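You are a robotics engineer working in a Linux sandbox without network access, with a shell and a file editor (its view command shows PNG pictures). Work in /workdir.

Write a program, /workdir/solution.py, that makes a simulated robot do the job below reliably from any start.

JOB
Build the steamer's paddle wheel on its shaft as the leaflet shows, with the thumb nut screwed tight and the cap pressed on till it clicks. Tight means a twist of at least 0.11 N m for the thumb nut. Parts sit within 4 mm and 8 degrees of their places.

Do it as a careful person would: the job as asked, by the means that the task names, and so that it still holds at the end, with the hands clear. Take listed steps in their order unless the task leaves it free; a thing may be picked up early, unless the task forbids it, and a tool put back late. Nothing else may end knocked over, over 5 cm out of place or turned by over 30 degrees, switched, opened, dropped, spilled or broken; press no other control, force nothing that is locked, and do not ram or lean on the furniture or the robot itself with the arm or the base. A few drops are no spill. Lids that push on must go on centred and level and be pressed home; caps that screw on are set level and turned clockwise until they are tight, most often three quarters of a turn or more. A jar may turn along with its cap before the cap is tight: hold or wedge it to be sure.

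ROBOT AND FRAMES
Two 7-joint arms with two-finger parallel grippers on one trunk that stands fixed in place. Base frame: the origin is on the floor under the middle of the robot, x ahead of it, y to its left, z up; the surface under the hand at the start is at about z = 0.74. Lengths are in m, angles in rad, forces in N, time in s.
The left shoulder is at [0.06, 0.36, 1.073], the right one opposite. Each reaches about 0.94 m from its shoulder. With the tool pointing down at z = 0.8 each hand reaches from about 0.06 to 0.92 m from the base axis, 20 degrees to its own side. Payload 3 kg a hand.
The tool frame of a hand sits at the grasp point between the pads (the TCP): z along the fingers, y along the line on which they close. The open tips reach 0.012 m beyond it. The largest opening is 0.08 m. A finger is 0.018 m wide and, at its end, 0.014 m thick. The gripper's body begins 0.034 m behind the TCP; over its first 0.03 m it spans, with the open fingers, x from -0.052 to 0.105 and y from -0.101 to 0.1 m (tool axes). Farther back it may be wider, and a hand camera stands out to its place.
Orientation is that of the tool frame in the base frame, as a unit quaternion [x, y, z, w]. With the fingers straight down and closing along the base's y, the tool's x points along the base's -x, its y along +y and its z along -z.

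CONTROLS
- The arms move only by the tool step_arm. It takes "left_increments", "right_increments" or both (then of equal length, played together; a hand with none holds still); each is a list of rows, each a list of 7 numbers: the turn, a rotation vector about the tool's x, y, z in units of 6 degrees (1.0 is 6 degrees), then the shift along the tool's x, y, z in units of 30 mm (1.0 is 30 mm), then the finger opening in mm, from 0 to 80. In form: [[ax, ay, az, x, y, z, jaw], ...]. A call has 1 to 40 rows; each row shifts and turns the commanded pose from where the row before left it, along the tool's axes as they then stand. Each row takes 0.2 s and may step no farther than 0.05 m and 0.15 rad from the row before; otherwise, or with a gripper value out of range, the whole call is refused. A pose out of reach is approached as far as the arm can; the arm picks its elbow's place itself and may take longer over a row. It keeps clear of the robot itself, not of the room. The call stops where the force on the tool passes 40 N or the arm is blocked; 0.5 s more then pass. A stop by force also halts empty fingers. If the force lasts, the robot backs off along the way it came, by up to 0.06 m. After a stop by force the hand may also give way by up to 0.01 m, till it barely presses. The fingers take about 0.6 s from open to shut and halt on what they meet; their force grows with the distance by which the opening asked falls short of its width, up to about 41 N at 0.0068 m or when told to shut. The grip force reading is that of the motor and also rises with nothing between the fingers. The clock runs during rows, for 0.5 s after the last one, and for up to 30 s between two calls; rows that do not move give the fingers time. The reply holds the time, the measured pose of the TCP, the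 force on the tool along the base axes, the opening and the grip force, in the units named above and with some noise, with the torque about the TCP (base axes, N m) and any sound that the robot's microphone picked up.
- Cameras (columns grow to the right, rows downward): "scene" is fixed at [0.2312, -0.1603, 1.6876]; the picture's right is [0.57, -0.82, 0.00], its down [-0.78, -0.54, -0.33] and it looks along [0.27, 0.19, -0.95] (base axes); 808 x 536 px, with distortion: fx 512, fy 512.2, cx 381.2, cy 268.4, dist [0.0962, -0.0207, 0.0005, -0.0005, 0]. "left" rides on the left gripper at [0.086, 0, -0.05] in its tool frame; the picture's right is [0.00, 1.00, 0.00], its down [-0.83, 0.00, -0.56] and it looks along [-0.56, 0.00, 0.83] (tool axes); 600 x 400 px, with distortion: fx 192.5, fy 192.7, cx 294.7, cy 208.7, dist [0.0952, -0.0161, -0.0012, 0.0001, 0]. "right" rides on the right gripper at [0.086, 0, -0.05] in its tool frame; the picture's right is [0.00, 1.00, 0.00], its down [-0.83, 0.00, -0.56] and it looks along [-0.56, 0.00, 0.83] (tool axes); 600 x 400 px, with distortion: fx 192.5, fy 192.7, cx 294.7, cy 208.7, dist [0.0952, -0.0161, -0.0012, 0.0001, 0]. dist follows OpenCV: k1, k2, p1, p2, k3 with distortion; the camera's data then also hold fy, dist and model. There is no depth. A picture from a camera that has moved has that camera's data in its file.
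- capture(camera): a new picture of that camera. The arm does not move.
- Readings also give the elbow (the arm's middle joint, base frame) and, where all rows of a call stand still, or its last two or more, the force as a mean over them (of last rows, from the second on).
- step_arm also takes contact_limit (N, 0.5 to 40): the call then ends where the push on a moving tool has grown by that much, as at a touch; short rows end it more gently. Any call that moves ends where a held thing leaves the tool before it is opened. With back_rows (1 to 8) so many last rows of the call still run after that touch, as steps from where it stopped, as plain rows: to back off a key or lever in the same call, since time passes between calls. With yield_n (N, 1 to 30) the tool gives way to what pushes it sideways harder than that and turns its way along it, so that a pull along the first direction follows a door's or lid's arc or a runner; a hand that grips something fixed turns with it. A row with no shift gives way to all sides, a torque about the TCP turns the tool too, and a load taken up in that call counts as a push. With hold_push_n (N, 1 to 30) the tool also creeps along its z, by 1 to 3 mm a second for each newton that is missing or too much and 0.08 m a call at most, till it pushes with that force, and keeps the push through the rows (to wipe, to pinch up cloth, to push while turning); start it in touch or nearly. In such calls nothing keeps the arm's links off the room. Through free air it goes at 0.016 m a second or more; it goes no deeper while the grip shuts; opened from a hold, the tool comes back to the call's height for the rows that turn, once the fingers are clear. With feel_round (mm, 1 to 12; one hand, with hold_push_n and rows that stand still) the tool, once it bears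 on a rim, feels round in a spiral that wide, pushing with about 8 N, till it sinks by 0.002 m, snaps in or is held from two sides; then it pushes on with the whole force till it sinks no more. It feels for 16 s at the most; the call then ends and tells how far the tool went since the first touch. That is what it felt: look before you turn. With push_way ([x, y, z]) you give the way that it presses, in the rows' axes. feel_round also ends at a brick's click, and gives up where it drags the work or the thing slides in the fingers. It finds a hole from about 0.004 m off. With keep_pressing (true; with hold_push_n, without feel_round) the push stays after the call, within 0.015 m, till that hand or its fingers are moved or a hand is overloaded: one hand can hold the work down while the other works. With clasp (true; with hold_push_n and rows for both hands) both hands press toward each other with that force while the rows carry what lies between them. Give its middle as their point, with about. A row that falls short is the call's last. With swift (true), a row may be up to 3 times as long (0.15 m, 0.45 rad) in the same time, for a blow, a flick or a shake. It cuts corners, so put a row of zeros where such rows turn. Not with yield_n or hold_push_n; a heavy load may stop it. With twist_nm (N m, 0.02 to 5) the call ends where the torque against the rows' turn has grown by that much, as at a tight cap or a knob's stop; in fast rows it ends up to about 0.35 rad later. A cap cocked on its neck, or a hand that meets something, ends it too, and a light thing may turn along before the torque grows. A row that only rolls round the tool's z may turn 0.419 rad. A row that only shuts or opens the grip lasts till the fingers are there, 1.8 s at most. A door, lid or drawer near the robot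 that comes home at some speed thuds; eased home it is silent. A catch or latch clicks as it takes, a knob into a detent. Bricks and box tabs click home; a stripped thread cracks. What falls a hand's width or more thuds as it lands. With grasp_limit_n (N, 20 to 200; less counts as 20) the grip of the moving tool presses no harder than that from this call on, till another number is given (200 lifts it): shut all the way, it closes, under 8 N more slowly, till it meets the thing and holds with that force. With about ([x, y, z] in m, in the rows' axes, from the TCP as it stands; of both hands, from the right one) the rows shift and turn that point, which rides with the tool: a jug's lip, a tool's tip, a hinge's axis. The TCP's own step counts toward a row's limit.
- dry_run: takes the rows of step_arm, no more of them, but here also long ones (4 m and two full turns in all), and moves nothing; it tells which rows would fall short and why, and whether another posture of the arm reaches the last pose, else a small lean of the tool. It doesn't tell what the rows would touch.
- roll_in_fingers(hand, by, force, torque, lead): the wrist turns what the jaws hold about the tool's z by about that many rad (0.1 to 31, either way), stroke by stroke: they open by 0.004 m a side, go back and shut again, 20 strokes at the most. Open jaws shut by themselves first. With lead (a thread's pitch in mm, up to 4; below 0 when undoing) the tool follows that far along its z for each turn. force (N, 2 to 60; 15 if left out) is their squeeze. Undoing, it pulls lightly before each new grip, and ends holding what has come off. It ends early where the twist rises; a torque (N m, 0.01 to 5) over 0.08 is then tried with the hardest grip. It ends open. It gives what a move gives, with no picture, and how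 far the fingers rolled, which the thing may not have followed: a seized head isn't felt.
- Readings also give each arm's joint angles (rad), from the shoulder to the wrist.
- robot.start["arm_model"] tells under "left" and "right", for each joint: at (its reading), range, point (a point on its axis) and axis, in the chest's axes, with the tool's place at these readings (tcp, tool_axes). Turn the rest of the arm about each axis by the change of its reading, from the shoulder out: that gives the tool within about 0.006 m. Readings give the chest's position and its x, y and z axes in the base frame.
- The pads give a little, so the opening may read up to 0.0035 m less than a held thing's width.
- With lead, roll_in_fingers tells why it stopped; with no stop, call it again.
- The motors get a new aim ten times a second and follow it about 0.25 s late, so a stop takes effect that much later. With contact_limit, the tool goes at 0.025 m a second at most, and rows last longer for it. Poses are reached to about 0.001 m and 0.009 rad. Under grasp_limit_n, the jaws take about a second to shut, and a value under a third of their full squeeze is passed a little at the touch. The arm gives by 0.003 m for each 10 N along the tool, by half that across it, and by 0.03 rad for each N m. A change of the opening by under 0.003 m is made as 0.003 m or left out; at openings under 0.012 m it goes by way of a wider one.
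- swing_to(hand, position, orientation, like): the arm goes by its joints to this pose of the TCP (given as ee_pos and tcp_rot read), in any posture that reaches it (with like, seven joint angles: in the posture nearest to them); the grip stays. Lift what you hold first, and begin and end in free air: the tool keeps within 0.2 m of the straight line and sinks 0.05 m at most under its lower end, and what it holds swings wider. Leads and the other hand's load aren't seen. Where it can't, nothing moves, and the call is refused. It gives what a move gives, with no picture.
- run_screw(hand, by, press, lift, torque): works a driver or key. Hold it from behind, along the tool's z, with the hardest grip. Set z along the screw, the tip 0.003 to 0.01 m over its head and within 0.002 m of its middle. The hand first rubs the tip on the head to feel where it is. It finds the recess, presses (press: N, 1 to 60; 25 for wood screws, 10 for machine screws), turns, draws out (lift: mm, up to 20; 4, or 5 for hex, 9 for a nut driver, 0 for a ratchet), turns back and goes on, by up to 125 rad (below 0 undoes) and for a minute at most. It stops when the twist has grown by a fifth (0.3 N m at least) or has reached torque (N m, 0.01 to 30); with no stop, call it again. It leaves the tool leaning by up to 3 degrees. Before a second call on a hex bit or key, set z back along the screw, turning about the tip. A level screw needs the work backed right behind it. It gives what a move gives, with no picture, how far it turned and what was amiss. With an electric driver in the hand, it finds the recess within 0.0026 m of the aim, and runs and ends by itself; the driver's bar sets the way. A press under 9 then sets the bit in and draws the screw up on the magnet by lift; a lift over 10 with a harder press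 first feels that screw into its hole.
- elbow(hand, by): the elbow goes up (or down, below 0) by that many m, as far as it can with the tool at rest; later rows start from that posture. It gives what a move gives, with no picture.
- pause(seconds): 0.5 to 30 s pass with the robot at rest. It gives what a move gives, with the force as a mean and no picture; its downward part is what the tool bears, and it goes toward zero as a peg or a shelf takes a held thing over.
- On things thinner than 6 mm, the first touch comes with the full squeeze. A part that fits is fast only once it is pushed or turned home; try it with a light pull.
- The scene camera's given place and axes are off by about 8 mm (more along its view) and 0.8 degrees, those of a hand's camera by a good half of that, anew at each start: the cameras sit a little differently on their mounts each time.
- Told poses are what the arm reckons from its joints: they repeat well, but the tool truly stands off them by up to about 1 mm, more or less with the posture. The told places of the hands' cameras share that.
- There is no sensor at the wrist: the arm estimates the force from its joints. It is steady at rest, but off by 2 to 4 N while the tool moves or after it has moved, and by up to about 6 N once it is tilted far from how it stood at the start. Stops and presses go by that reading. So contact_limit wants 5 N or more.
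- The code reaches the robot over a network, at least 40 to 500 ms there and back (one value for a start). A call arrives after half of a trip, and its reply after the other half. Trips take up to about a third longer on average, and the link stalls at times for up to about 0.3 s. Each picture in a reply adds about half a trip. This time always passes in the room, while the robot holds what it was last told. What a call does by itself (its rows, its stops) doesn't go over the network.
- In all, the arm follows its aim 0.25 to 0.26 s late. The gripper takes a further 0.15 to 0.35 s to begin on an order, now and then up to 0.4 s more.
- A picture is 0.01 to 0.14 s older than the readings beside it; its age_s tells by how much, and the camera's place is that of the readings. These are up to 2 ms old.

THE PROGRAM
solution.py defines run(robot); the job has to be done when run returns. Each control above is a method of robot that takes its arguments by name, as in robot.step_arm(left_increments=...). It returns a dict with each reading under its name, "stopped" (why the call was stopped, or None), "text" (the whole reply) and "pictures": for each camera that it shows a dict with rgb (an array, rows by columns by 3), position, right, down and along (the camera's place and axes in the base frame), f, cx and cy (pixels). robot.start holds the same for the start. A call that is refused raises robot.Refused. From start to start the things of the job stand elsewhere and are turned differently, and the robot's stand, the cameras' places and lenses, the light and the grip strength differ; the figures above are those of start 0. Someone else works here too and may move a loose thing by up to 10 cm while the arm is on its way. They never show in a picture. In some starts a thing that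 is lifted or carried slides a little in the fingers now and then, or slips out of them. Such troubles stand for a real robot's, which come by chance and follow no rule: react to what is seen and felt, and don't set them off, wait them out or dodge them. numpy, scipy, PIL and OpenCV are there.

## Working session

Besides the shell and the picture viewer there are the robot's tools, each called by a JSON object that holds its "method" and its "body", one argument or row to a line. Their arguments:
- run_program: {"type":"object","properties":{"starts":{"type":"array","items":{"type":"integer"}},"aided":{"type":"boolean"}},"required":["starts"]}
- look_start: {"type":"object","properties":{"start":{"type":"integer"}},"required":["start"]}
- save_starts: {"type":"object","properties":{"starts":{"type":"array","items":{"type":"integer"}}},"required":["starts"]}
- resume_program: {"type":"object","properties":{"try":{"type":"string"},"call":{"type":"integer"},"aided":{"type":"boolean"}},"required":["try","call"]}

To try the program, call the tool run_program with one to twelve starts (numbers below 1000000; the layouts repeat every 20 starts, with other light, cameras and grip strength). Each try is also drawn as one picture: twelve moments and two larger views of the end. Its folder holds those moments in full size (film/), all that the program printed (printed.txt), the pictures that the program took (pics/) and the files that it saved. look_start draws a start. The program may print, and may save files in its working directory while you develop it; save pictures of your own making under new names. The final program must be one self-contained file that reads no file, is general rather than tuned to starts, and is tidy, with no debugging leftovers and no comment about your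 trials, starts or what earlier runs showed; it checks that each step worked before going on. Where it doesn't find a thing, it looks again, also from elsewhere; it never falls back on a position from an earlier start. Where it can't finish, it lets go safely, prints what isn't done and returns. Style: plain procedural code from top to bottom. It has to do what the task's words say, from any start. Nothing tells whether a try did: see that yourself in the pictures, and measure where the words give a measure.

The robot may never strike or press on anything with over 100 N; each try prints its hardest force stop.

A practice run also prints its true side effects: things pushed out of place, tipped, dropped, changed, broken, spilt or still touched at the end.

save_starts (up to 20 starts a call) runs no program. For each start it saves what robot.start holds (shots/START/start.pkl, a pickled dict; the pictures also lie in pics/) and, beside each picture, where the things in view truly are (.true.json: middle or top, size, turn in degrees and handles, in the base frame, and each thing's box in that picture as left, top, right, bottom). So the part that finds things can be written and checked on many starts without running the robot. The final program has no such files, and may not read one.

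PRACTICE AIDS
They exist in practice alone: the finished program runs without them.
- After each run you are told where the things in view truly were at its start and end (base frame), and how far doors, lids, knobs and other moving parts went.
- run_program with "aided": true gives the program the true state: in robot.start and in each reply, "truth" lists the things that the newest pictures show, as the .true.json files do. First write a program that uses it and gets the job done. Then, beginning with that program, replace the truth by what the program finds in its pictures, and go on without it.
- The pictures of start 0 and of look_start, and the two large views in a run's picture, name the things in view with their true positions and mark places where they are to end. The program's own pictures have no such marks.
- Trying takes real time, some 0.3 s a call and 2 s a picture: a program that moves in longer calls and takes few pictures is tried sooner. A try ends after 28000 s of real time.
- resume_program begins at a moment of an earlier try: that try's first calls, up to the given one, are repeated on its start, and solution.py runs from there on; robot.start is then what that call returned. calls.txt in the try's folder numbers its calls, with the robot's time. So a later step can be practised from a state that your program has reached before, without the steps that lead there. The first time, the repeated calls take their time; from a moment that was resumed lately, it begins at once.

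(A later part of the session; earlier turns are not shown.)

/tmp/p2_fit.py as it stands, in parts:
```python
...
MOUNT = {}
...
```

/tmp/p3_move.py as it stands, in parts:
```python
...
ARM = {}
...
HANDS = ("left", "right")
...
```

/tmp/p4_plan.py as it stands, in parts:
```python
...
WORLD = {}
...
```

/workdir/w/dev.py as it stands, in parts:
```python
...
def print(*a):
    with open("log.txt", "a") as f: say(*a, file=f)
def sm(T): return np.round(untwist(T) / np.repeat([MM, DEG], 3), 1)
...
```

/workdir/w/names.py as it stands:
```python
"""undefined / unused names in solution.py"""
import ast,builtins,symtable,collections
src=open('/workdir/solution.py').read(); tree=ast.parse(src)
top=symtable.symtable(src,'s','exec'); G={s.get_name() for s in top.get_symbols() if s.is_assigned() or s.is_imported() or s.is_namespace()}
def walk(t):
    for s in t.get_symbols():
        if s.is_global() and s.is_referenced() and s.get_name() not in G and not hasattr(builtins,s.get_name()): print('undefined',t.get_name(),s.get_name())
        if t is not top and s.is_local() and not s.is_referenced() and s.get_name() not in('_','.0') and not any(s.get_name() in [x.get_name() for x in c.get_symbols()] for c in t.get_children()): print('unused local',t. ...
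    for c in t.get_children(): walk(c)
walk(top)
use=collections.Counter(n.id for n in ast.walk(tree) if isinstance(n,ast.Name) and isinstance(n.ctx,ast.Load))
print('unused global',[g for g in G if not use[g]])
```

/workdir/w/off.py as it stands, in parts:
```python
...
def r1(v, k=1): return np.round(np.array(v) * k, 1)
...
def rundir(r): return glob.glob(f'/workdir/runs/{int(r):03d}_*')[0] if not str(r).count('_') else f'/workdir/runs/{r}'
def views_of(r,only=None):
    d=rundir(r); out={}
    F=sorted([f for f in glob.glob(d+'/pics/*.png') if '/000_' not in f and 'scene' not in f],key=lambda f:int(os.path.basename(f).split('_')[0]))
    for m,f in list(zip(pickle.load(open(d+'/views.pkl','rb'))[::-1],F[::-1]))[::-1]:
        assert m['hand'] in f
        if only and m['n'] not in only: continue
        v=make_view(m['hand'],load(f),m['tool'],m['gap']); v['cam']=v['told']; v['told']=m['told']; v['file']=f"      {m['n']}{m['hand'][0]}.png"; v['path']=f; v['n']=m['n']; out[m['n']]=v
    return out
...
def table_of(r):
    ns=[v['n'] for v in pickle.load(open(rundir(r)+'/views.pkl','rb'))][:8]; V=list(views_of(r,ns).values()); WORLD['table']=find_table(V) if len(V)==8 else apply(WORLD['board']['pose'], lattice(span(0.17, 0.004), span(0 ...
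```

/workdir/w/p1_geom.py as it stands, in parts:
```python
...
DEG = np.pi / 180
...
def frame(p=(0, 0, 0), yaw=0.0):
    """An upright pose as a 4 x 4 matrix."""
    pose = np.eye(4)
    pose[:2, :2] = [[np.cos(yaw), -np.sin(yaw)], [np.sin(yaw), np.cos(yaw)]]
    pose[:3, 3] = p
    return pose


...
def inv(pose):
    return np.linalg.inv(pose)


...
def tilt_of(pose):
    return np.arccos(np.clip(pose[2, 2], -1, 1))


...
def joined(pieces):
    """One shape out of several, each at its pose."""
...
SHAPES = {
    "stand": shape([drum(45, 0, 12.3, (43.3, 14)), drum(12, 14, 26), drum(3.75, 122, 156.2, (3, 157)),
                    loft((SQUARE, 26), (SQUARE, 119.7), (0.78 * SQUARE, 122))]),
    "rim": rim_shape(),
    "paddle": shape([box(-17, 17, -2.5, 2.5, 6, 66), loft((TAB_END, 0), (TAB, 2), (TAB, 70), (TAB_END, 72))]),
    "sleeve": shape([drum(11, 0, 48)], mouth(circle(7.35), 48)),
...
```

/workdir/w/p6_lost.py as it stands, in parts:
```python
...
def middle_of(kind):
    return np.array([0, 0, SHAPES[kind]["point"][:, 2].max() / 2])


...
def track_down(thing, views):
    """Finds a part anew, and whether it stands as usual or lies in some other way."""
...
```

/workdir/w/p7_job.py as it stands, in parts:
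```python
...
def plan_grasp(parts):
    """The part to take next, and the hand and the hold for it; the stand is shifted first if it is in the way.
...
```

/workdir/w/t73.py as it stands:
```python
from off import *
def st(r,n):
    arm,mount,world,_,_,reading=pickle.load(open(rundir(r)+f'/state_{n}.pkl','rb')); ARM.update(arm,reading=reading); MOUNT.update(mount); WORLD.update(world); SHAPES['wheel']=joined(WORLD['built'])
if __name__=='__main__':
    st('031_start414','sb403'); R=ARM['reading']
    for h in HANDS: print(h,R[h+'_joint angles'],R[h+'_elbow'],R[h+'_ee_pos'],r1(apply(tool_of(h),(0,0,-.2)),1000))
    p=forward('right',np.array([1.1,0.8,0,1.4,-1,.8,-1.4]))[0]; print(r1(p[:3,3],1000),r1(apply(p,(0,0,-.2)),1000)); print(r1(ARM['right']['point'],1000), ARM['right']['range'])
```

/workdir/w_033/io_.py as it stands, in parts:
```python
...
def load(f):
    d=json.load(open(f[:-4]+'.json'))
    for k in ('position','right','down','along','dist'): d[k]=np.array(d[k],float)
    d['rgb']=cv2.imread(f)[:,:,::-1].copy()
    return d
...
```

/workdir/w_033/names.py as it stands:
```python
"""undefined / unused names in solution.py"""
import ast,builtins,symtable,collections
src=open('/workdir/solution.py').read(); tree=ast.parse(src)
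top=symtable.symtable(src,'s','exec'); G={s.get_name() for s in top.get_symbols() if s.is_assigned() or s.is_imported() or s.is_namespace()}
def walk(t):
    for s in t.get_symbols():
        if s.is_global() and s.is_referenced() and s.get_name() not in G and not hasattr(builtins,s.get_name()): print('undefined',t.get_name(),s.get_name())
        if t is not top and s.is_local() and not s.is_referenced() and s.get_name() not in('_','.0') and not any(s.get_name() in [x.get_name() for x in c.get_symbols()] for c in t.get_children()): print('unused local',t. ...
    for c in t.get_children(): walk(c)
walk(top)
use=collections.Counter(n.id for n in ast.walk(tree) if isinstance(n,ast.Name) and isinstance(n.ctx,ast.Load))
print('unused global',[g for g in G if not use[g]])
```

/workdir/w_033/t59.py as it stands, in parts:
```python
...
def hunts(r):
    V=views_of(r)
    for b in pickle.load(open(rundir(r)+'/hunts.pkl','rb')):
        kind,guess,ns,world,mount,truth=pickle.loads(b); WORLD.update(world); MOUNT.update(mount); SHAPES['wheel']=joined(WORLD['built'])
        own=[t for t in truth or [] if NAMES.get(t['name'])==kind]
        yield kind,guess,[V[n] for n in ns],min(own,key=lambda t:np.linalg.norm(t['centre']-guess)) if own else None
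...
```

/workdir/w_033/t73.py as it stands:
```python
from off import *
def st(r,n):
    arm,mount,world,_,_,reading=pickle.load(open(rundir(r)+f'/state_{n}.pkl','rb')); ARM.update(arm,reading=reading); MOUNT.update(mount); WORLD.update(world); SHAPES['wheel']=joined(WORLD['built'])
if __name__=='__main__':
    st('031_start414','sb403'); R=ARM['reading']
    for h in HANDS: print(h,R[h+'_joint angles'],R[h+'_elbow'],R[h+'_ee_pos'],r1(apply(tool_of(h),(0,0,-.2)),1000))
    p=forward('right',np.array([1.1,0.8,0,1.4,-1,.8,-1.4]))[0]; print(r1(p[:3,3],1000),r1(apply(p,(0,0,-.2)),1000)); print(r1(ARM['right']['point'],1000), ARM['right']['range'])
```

```bash
cd /workdir/w && cat p5_find.py; cat t91.py; cat m12.py; cat mk.py
```

```text
# ---------------------------------------------------------------- finding the things

# For each kind of part: heights and radius of the discs that it fills (mm), and its colour against the wood's
# as logarithms of the brightness, of red over green and of blue over green, each with its spread.
LOOKS = {"wheel": ((12,), 45, (-0.4, -0.15, 0.33), (0.45, 0.15, 0.2)),
         "rim": ((4,), 67, (-0.9, 0.9, 0.2), (0.6, 0.4, 0.25)),
         "sleeve": ((6, 22, 38), 11, (-2, 0.2, 0.2), (0.6, 0.3, 0.3)),
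         "paddle": ((), 0, (-0.7, 0.42, -0.3), (0.9, 0.2, 0.25)),
         "pulley": ((11,), 22, (0.4, -0.17, 0.37), (0.35, 0.12, 0.15)),
         "nut": ((11,), 13, (-0.2, 0.17, -0.85), (0.7, 0.2, 0.33)),
         "collar": ((8,), 11, (0.4, -0.14, 0.32), (0.35, 0.12, 0.15)),
         "cap": ((8,), 8, (-1.6, 0.15, 0.2), (0.7, 0.25, 0.25))}
ANGULAR = ("wheel", "rim", "paddle", "pulley")


def level_grid(x, y):
    return np.dstack(np.meshgrid(x, y, indexing="ij"))


def plan_view(views, grid, z):
    """The views' colours on a level grid; NaN where a view does not show it."""
    points = np.dstack([grid, np.full(grid.shape[:2], z)])
    colours = []
    for view in views:
        uv = pixels(view, points)
        shown = (uv > 2).all(2) & (uv + 3 < view["rgb"].shape[1::-1]).all(2)
        colours.append(np.where(shown[..., None], np.maximum(sample(view["smooth"], uv), 0) + 2, np.nan))
    return np.array(colours)


def wood_of(views):
    """The board's colour in each view."""
    board = WORLD["board"]["pose"]
    on_board = level_grid(span(0.14, 0.01), span(0.3, 0.01)) @ board[:2, :2].T + board[:2, 3]
    return np.nanmedian(plan_view(views, on_board, BOARD_Z), (1, 2), keepdims=True)


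def tone(colours, wood):
    """Colours against the wood's, in the terms of LOOKS."""
    red, green, blue = np.moveaxis(np.log(colours / wood), -1, 0)
    return np.stack([green, red - green, blue - green], -1)


def likeness(tones, colour, spread):
    return np.exp(-0.5 * (((tones - colour) / spread) ** 2).sum(-1))


def mean_shown(layers):
    return np.nansum(layers, 0) / np.maximum(np.isfinite(layers).sum(0), 1)


def best_place(image, grid, yaws, pattern):
    """The pose on a plan view at which a pattern, a function of its own coordinates, agrees best with it."""
    step, guesses = grid[1, 0, 0] - grid[0, 0, 0], []
    for yaw in yaws:
        own = level_grid(span(0.3, step), span(0.4, step)) @ frame(yaw=yaw)[:2, :2]
        score = cv2.filter2D(image, -1, pattern(own), borderType=cv2.BORDER_CONSTANT)
        guesses.append((score.max(), *grid.reshape(-1, 2)[score.argmax()], yaw))
    _, x, y, yaw = max(guesses)
    return frame((x, y, BOARD_Z), yaw)


def find_board(views):
    """The wooden board: the oblong that is warmer in colour than the table round it."""
    def framed_oblong(own):
        outside = (np.abs(own) - [0.15, 0.31]).max(2)
        return np.sign(-outside) * (outside < 0.04)

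    grid = level_grid(np.arange(0.25, 0.95, 0.004), np.arange(-0.55, 0.6, 0.004))
    colours = plan_view(views, grid, BOARD_Z)
    warmth = np.log(colours[..., :2].mean(3) / colours[..., 2])
    wood = np.nansum(np.sign(warmth - np.nanpercentile(warmth, 25, axis=(1, 2), keepdims=True) - 0.25), 0)
    board = item("board", best_place(wood, grid, span(24, 1.5) * DEG, framed_oblong), (5, 5, 0.3, 0, 0, 2))
    fit(views, [board], reaches=(14, 10, 6), mount=(4, 0.5))
    MOUNT.clear()
    return board


def find_leaflet(views):
    """The leaflet's foot: the long straight edge behind the board where the table's grey turns to white."""
    board = WORLD["board"]["pose"]
    grid = level_grid(np.arange(0.03, 0.4, 0.002), span(0.42, 0.002)) + board[:2, 3]
    light = mean_shown(np.maximum(tone(plan_view(views, grid, BOARD_Z - 6 * MM), wood_of(views))[..., 0], -0.6))
    light[(grid - board[:2, 3]) @ board[:2, 0] < 0.155] = np.median(light)
    return best_place(light, grid, yaw_of(board) + span(16, 0.5) * DEG,
                      lambda own: np.sign(own[..., 0]) * (np.abs(own) < [0.008, 0.21]).all(2))


def find_table(views):
    """Points on the board and the bare table round it, as against its edge, the floor, the leaflet and the like."""
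    board, own = WORLD["board"]["pose"], level_grid(span(0.4, 0.004), span(0.6, 0.004))
    grid, outside = own @ board[:2, :2].T + board[:2, 3], (np.abs(own) - [0.15, 0.31]).max(2)
    tones = tone(plan_view(views, grid, BOARD_Z - 6 * MM), wood_of(views))
    grey = np.nanmedian(tones[:, (outside > 0.005) & (outside < 0.03)], (0, 1))
    bare = (mean_shown(likeness(tones, grey, (0.7, 0.1, 0.1))) > 0.35) | (outside < 0.015)
    bare &= (np.abs((grid - WORLD["leaflet"][:2, 3]) @ WORLD["leaflet"][:2, :2] - (0.3, 0)) > (0.3, 0.23)).any(2)
    return grid[cv2.erode(bare.astype(np.uint8), np.ones((3, 3))) > 0]


def view_from(hand, target, distance, yaw, lean):
    """A clear view of the target from the reachable place that is nearest to the one asked for."""
    points, inward = obstacles(), unit((ARM[hand]["point"][0] - target) * (1, 1, 0))
    least, best, around = np.inf, None, target + lattice(span(0.01, 0.01), span(0.01, 0.01), 0)
    for short, farther, turn in product((0, 0.06, 0.12, 0.18, 0.24), (0, 0.05, 0.1), span(180, 15) * DEG):
        pose = viewpoint(target + short * inward, distance + farther, yaw + turn, lean)
        cost = 250 * short + 50 * farther + 3 * abs(turn)
        if cost < least:
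            hidden = sum((cover(*block, apply(pose, EYE[:3, 3]), around, 3 * MM) for block in others()), np.zeros(9))
            cost += effort(hand, pose, 80, points) + 8 * np.mean(hidden > 0) * (distance < 0.25)
            least, best = (cost, pose) if cost < least else (least, best)
    if best is None:
        raise Setback(f"the {hand} hand cannot look at {np.round(target, 3)}")
    travel(hand, best, jaw=80)
    return look(hand)


def tour(turn=0):
    """Views of the whole board from each empty hand, each from a side turned by so many degrees from the usual."""
    views = []
    for hand in ("right", "left"):
        if not ARM[hand]["load"]:
            take_turn(hand)
            for x, y, yaw, lean in ((0.04, 0.17, 0, -22), (0, 0.05, 70, -5), (-0.02, 0.17, 150, -15)):
                target = apply(WORLD["board"]["pose"], (x, y * SIDE[hand], 0))
                views.append(view_from(hand, target, 0.29, -(yaw + turn) * SIDE[hand] * DEG, lean * DEG))
    return views


def calibrate(views, board):
    """Finds how each camera sits on its hand, from the open fingertips and from the board with its racked paddles."""
    for hand in HANDS:
        pads, MOUNT[hand] = item("pads", frame(), hand=hand), np.eye(4)
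        search([view for view in views if view["hand"] == hand], pads, span(15, 1), span(12, 1), span(18, 1))
        MOUNT[hand] = inv(pads["pose"] @ EYE) @ EYE
    note("seed", [sm(EYE @ MOUNT[h] @ inv(EYE))[:3] for h in HANDS])  #DEV
    board["kind"] = "board"
    fit(views, [board], reaches=(14, 10, 6, 4), mount=(0.3, 0.5), slack=(0.4, 0.03))
    board["kind"], pads = "kit", item("pads", frame(), (0,) * 6, "each")
    for reaches in ((5, 4, 3), (2, 2, 1.5)):
        board["pose"][2, 3] = BOARD_Z
        fit(views, [board, pads], reaches=reaches, mount=(2, 0.5), slack=(0.5, 0.05))
    note("calibrated", r1([board["match"], pads["match"]], 100))  #DEV
    return board["match"] > 0.6 and pads["match"] > 0.8


def standing(thing, hand):
    """Readies for a fit a thing that stands on the board, whose height each arm reckons a little differently."""
    thing["pose"][2, 3] = ARM[hand]["ground"]
    return loosen(thing, 2, 2, 0.4, 0, 0, 2 * (thing["kind"] in ANGULAR))


def loose_things():
    return [thing for thing in WORLD["things"] if thing["kind"] in LOOKS and not thing["hand"]]


def likely_spots(thing, views):
    """The places on the board that have the thing's colour and size and are not taken by another, best first."""
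    heights, radius, colour, spread = LOOKS[thing["kind"]]
    if thing["kind"] == "wheel" and built("rim"):
        heights, radius, colour, spread = (built("rim")[-1][2, 3] / MM + 4,), *LOOKS["rim"][1:]
    step, board = 1.5 * MM, WORLD["board"]["pose"]
    grid = level_grid(span(0.3, step), span(0.42, step)) + board[:2, 3]
    away = np.linalg.norm(level_grid(*[span((radius + 7) * MM, step)] * 2), axis=2) / MM
    disc, ring = away < radius - 1, (away > radius + 1.5) & (away < radius + 7)
    plans = [tone(plan_view(views, grid, BOARD_Z + height * MM), wood_of(views)) for height in heights]
    like = np.mean([mean_shown(likeness(plan, colour, spread)) for plan in plans], 0)
    score = cv2.filter2D(like, -1, disc / disc.sum() - ring / ring.sum())
    score[(np.abs((grid - board[:2, 3]) @ board[:2, :2]) > [0.17, 0.33]).any(2)] = 0
    for other in loose_things():
        if other is not thing:
            score[np.linalg.norm(grid - other["pose"][:2, 3], axis=2)
                  < 0.8 * (LOOKS[thing["kind"]][1] + LOOKS[other["kind"]][1]) * MM] = 0
    spots = []
    while score.max() > 0.08 and len(spots) < 3:
        spots.append((score.max(), grid.reshape(-1, 2)[score.argmax()]))
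        score[np.linalg.norm(grid - spots[-1][1], axis=2) < 1.5 * radius * MM] = 0
    return spots


def settle(thing, views, blocks):
    """Finds the exact place and turn of a thing that stands near its pose. Tells whether the views bear it out."""
    kind, hand = thing["kind"], views[-1]["hand"]
    spoked = kind == "rim" or (kind == "wheel" and built("rim"))
    search(views, standing(thing, hand), span(5, 1), span(5, 1), yaw=span(21, 3) if spoked else (0,), blocks=blocks)
    fit(views, [standing(thing, hand)], blocks, reaches=(3, 2))
    if kind == "rim" or (kind in ANGULAR and not spoked):
        search(views, thing, yaw=(0, 45) if spoked else np.arange(0, 90, 7.5), blocks=blocks, within=7.5)
    fit(views, [standing(thing, hand)], blocks, reaches=(2, 1.5))
    standing(thing, hand)
    return thing["match"] > 0.55


def locate(thing, views):
    """Puts the thing where the views show its like standing. Tells whether they show one."""
    best, last_seen = 0, [(0.05, thing["pose"][:2, 3])] if thing["pose"][2, 3] else []
    for like, spot in likely_spots(thing, views) + last_seen:
        part = item(thing["kind"], frame((*spot, BOARD_Z), yaw_of(thing["pose"])))
        if settle(part, views, others(thing)) and like * part["match"] > best:
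            best, thing["pose"] = like * part["match"], part["pose"]
    return best > 0


def locate_all(things, views=()):
    """Finds where these things stand, looking again from other sides for any that are not seen. Returns the views."""
    for _ in range(4):
        if not views:
            WORLD["tours"] += 1
            views = tour(wrap(50 * WORLD["tours"], 130))
        things = [thing for thing in things if not locate(thing, views)]
        if not things:
            return views
        views = ()
    raise Unfinished(f"the {things[0]['kind']} is nowhere to be seen")


def survey():
    """Looks the board over with both hands, and finds how their cameras sit, the leaflet and the table."""
    views = []
    for hand in sorted(HANDS, key=lambda h: SIDE[h] * tool_of(h)[1, 3]):
        travel(hand, viewpoint((0.62, 0.03 + 0.25 * SIDE[hand], BOARD_Z), 0.4, 0, -22 * DEG))
        views.append(look(hand))
    board = WORLD["board"] = find_board(views)
    WORLD.update(leaflet=board["pose"] @ frame((0.15, 0, 0)), wall=board["pose"][1, 3] + 0.535)
    for turn in (0, 35, -35):
        views += tour(turn)
        if calibrate(views, board):
            break
    else:
        raise Unfinished("the board and the fingertips are not seen clearly")
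    WORLD["leaflet"] = find_leaflet(views)
    WORLD["table"] = find_table(views)
    WORLD["things"] = [dict(item(kind, board["pose"] @ place), place=place) for kind, place in FITTINGS]
    return views


def sight_rack(views, paddle):
    """Places a racked paddle by the racks and all the paddles in them, as one seen edge on tells too little."""
    fittings = [thing for thing in WORLD["things"] if "place" in thing and not thing["hand"]]
    SHAPES["kit"] = joined([("board", frame())] + [(thing["kind"], thing["place"]) for thing in fittings])
    kit = item("kit", WORLD["board"]["pose"], (1.5, 1.5, 1, 0, 0, 0.3))
    fit(views, [kit], others(*fittings))
    paddle["pose"] = kit["pose"] @ paddle["place"]
    fit(views, [loosen(paddle, 0, 0.3, 0, 0, 0, 0)], others(paddle), reaches=(2, 1.5))
    return paddle["match"] > 0.55


def sight(views, thing, held=(), reach=4, turn=6):
    """Finds a thing anew in close views, along with what the hand holds. Tells whether it is there."""
    hand, blocks = views[-1]["hand"], others(thing)
    if "place" in thing:
        return sight_rack(views, thing)
    if thing["fallen"]:
        other = other_hand(hand)
        blocks += hand_blocks({"tool": tool_of(other), "gap": gap_of(other)})
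        fit(views, [loosen(thing, *[1.5] * 3, *[2 * bool(reach)] * 3)], blocks, slack=(0.3, 0.03))
        return thing["match"] > (0.45 if reach else 0.3)
    if reach:
        in_hand = [(SHAPES[part["kind"]], placed(part, views[-1])) for part in held]
        search(views[-1:], standing(thing, hand), span(reach, 1), span(reach, 1),
               yaw=span(turn * (thing["kind"] in ANGULAR), 1.5), blocks=blocks + in_hand)
    fit(views, [standing(thing, hand), *held], blocks, reaches=(4, 2.5, 1.5, 1.5) if reach else (2, 1.5))
    found = thing["match"] > (0.42 if not reach or (thing["kind"] == "wheel" and not built("rim")) else 0.58)
    if found and thing["kind"] in ("rim", "wheel"):
        ARM[hand]["ground"] = np.clip(thing["pose"][2, 3], BOARD_Z - 2 * MM, BOARD_Z + 2 * MM)
    standing(thing, hand)
    return found
from t73 import *
import off
off.note=print
def mw(g): print('MOVE',r1((g-WORLD['wheel']['pose'])[:3,3],1000)); WORLD['wheel']['pose']=g
off.move_wheel=mw
for r,k in (('039_start724','cap'),('039_start730','pulley')):
    st(r,'end'); P=[t for t in WORLD['things'] if t['kind']==k]; print(sm(inv(WORLD['wheel']['pose'])@P[0]['pose']),tilt_of(P[0]['pose'])/DEG); t0=time.time()
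    try: plan_grasp(P)
    except Exception as e: print(repr(e))
    print(time.time()-t0)

_run, _build_in, _lower = run, build_in, lower
def build_in(part, seat):
    _build_in(part, seat); save(f"{len(WORLD['built']) - 1}")
def inject(part, seat):
    hand, rng = part["hand"], DEV["rng"]
    start = ARM[hand]["aim"]; top = raised(start, max(0, FREE_Z + 0.01 + hanging(hand, start) - start[2, 3]))
    goal = seat_pose(seat)[:3, 3]; share = rng.uniform(-0.25, 1)
    if share < 0:
        glide(hand, raised(top, share * 0.5), pace=0.045); glide(hand, jaw=part["hold"]["width"] + 6, rest=1)
    else:
        glide(hand, top, pace=0.045)
        way = top[:3, :3].T @ ((goal - top[:3, 3]) * (1, 1, 0)); n = 13
        rows = [[0, 0, 0, *map(float, way / n / 0.03), 0 if k < share * n - 1 else part["hold"]["width"] + 6] for k in range(n)]
        ARM["reading"] = ARM["robot"].step_arm(**{hand + "_increments": rows}); ARM[hand]["aim"] = tool_of(hand)
        glide(hand, jaw=part["hold"]["width"] + 6, rest=1)
    glide(hand, jaw=0)
    say(f"#{DEV['n']} DROP {steps_left()[0]} {share:.2f}"); print(f"#{DEV['n']} DROP {steps_left()[0]} {share:.2f}")
def lower(part, seat, *a):
    k = len(WORLD["built"]) - 1
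    if k in DEV["drops"]:
        DEV["drops"].remove(k); take_turn(part["hand"]); inject(part, seat)
    return _lower(part, seat, *a)
ODDS = {0: .15, 1: .2, 10: .2, 11: .2, 12: .25, 13: .3, 14: .45}
def run(robot):
    DEV['loud']=0.4; DEV['cap']=robot.start['time_s']+1800
    rng = DEV["rng"] = np.random.default_rng(int(robot.start["pictures"]["left"]["rgb"].sum()) if robot.start["time_s"] < 1 else 0)
    DEV["drops"] = [k for k, p in ODDS.items() if rng.random() < p] + [int(rng.integers(2, 6))] * (rng.random() < .6) + [int(rng.integers(6, 10))] * (rng.random() < .6)
    try:
        if robot.start["time_s"] > 1:
            DEV["drops"] = []; restore(robot); go_on()
        else: _run(Spy(robot))
    except Exception:
        import traceback; say(traceback.format_exc()[-400:])
    save('end'); say('left', len(steps_left()), open("log.txt").read().split("\n")[-4:-2])
def go_on():
    WORLD.setdefault("wall", WORLD["board"]["pose"][1, 3] + 0.535)
    try:
        regroup()
        for _ in range(30):
            if steps_left(): persist(fit_next)
    except (Unfinished, Setback) as trouble:
        print(f"Stopped: {trouble}.")
    stand_back()
"""mk.py main.py [state.pkl] -> solution.py"""
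import sys,glob,base64,zlib
s=''.join(open(f).read() for f in sorted(glob.glob('/workdir/w/p[0-9]_*.py')))
if len(sys.argv)>1:
    s+=open('/workdir/w/dev.py').read()
    if len(sys.argv)>2: s+='STATES=%r\n'%[base64.b64encode(zlib.compress(open(f,'rb').read())).decode() for f in sys.argv[2:]]
    s+=open(sys.argv[1]).read()
else:
    s=''.join(l for l in s.splitlines(True) if not l.rstrip().endswith('#DEV'))
compile(s,'solution.py','exec'); open('/workdir/solution.py','w').write(s); print(len(s.split('\n')),'lines')
```

```bash
cd /workdir/w && cat t85.py; cat t80.py; ls /workdir/runs/039_start724 | head -40; awk 'length>120 {print FILENAME": "FNR": "length}' p?_*.py; python3 names.py | grep -v "unused local"
```

```text
"""global guesses, one after another"""
from off import *
import off,re
from multiprocessing import Pool
def one(j):
    r,i,true=j; kind,guess,ns,W,M,last=pickle.loads(pickle.load(open(rundir(r)+'/hunts.pkl','rb'))[i])
    WORLD.clear(); WORLD.update(W); MOUNT.clear(); MOUNT.update(M); SHAPES['wheel']=joined(W['built']); table_of(r)
    L=open(rundir(r)+'/log.txt').read(); alln=[v['n'] for v in pickle.load(open(rundir(r)+'/views.pkl','rb'))]
    H=[pickle.loads(h)[2] for h in pickle.load(open(rundir(r)+'/hunts.pkl','rb'))]; closes={n for h in H for n in h}
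    tour=[n for n in alln if n<ns[0] and n not in closes][-6:]
    V=views_of(r,tour+ns); views=[V[n] for n in tour]; searched=[]; out=f"{r} {kind} tour {tour}"
    for k in range(4):
        t0=time.time(); p=hunt(kind,views,everywhere(searched)); searched.append(p['middle'])
        e=np.linalg.norm(p['middle']-np.array(true)/1000)
        out+=f"\n   {r1(p['middle'],1000)} board {r1(apply(inv(W['board']['pose']),p['middle']),1000)} s{p['score']*100:.0f} m{p['match']*100:.0f} n{p['seen']:.0f} err {e*1000:.0f} {time.time()-t0:.0f}s"
        if e<0.025: break
    return out
J=[('039_start724',4,(734,-109,855)),('039_start730',3,(670,-33,853)),('039_start722',0,(423,-26,783)),('039_start729',3,(541,36,850))]+[('038_start702',-1,(399,-249,759)),('038_start715',-1,(629,-144,759)),('038_start705',-1,(629,128,798)),('038_start708',-1,(524,158,817)),('038_start703',-1,(652,-26,756))]
if __name__=='__main__':
    with Pool(2) as P:
        for s in P.imap(one,[j for j in J if len(sys.argv)<2 or any(a in j[0] for a in sys.argv[1:])]): print(s,flush=True)
"""all recorded close hunts, anew"""
from off import *
from multiprocessing import Pool
def jobs():
    out=[]
    for f in sorted(glob.glob('/workdir/runs/0[2-9]*/hunts.pkl')):
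        r=f.split('/')[3]
        if r<'023' or r[9:]=='417': continue
        H=pickle.load(open(f,'rb'))
        for i,h in enumerate(H):
            kind,guess,ns,W,M,last=pickle.loads(h)
            own=[t for t in last or [] if NAMES.get(t['name'])==kind]
            known=[apply(t['pose'],middle_of(kind)) for t in W['things'] if t['kind']==kind]+[apply(W['wheel']['pose']@s,middle_of(kind)) for k,s in W['built'] if k==kind]
            own=[t for t in own if t['tilt']>20 or all(np.linalg.norm(k-t['centre'])>0.012 for k in known)]
            t=min(own,key=lambda t:np.linalg.norm(t['centre']-guess)) if own else None
            out.append((r,i,t))
    return out
def one(j):
    r,i,t=j; kind,guess,ns,W,M,last=pickle.loads(pickle.load(open(rundir(r)+'/hunts.pkl','rb'))[i])
    WORLD.clear(); WORLD.update(W); MOUNT.clear(); MOUNT.update(M); SHAPES['wheel']=joined(W['built']); table_of(r)
    V=views_of(r,ns); t0=time.time()
    p=hunt(kind,[V[n] for n in ns],guess+lattice(*[span(0.028,0.004)]*3))
    inside=t is not None and np.abs(t['centre']-guess).max()<0.03
    return f"{r[:3]}/{r[9:]}#{i} {kind} {'IN ' if inside else 'out'} s{p['score']*100:.0f} m{p['match']*100:.0f} n{p['seen']:.0f} tilt {tilt_of(p['pose'])/DEG:.0f}/{t and t['tilt']} err {t and r1(np.linalg.norm(t['centre']-p['middle']),1000)} {time.time()-t0:.0f}s"
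if __name__=='__main__':
    J=[j for j in jobs() if len(sys.argv)<2 or any(a in j[0] for a in sys.argv[1:])]
    with Pool(2) as P:
        for s in P.imap(one,J): print(s,flush=True)
calls.txt
film
film.png
fits.pkl
hunts.pkl
log.txt
pics
printed.txt
solution.py
state_1.pkl
state_10.pkl
state_11.pkl
state_12.pkl
state_13.pkl
state_14.pkl
state_2.pkl
state_3.pkl
state_4.pkl
state_5.pkl
state_6.pkl
state_7.pkl
state_8.pkl
state_9.pkl
state_end.pkl
state_sb470.pkl
state_sb95.pkl
views.pkl
p6_lost.py: 39: 121
p6_lost.py: 183: 200
p7_job.py: 78: 122
p7_job.py: 198: 172
p7_job.py: 424: 123
undefined restore STATES
unused global ['truth', 'part_of', 'twist_now', 'drop_at']
```

```bash
cd /workdir/w && cat > t92.py <<'EOF'
"""mocked track_down"""
from t73 import *
import off
off.note=lambda *a:print('  ',*a)
def go(r,i):
    st(r,'end')
    kind,guess,ns,W,M,last=pickle.loads(pickle.load(open(rundir(r)+'/hunts.pkl','rb'))[i])
    WORLD.clear(); WORLD.update(W); MOUNT.clear(); MOUNT.update(M); SHAPES['wheel']=joined(W['built']); table_of(r)
    alln=[v['n'] for v in pickle.load(open(rundir(r)+'/views.pkl','rb'))]
    H=[pickle.loads(h)[2] for h in pickle.load(open(rundir(r)+'/hunts.pkl','rb'))]; closes={n for h in H for n in h}
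    tour=[n for n in alln if n<ns[0] and n not in closes][-6:]
    V=views_of(r,tour+ns); c=[0]
    def vf(hand,target,*a):
        c[0]+=1; return V[ns[c[0]%3]]
    off.view_from=vf; off.take_turn=lambda h:None
    thing=[t for t in WORLD['things'] if t['kind']==kind and not t['pose'][2,3]][0]
    t0=time.time(); track_down(thing,[V[n] for n in tour]); print(r,kind,thing['fallen'],r1(thing['pose'][:3,3],1000),time.time()-t0)
go('039_start725',0); go('039_start727',0)
EOF
timeout 550 python3 t92.py
cat > t91.py <<'EOF'
from t73 import *
import off
off.note=print
def mw(g): print('MOVE',r1((g-WORLD['wheel']['pose'])[:3,3],1000)); WORLD['wheel']['pose']=g
off.move_wheel=mw
for r,k,mid in (('039_start724','cap',(734,-109,855)),('039_start730','pulley',(670,-33,853))):
    st(r,'end'); P=[t for t in WORLD['things'] if t['kind']==k]
    P[0].update(pose=frame(np.array(mid)/1000-middle_of(k)+(0,0,0.0)),fallen=True,hand=None); P[0].pop('tried',0)
    for h in HANDS: ARM[h]['load']=None
    print(sm(inv(WORLD['wheel']['pose'])@P[0]['pose']),tilt_of(P[0]['pose'])/DEG); t0=time.time()
    try: plan_grasp(P)
    except Exception as e: print(repr(e))
    print(time.time()-t0)
EOF
sed -i 's/^import off$/import off\nexec(open("dev.py").read()[open("dev.py").read().index("def sm("):].split("\\ndef ")[0]); off.sm=sm/' t91.py; python3 t91.py
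```

```text
   hunted paddle [518.9 106.8 752.3] [518.5 106.1 751.9] 91.0 [87.4 84. ] None
039_start725 paddle True [487.  123.4 751.3] 29.087496280670166
   hunted rim [485.5  89.  759. ] [483.1  68.1 772.5] 12.0 [63.7 82.4] None
039_start727 rim True [482.5  66.4 763.6] 16.293872356414795
[  0.2  39.6  96.2   0.   -0.  173.5] 0.0
grasp cap right -3.2 False 16 [ 734.  -109.   864.7   14.1  -14.1   89.2]
1.9671974182128906
[  5.9 -38.9  96.9  -0.    0.  106.6] 0.0
grasp pulley left -2.2 True 44 [667.7 -33.  868.7   0.  -10.    0. ]
2.1675233840942383
```

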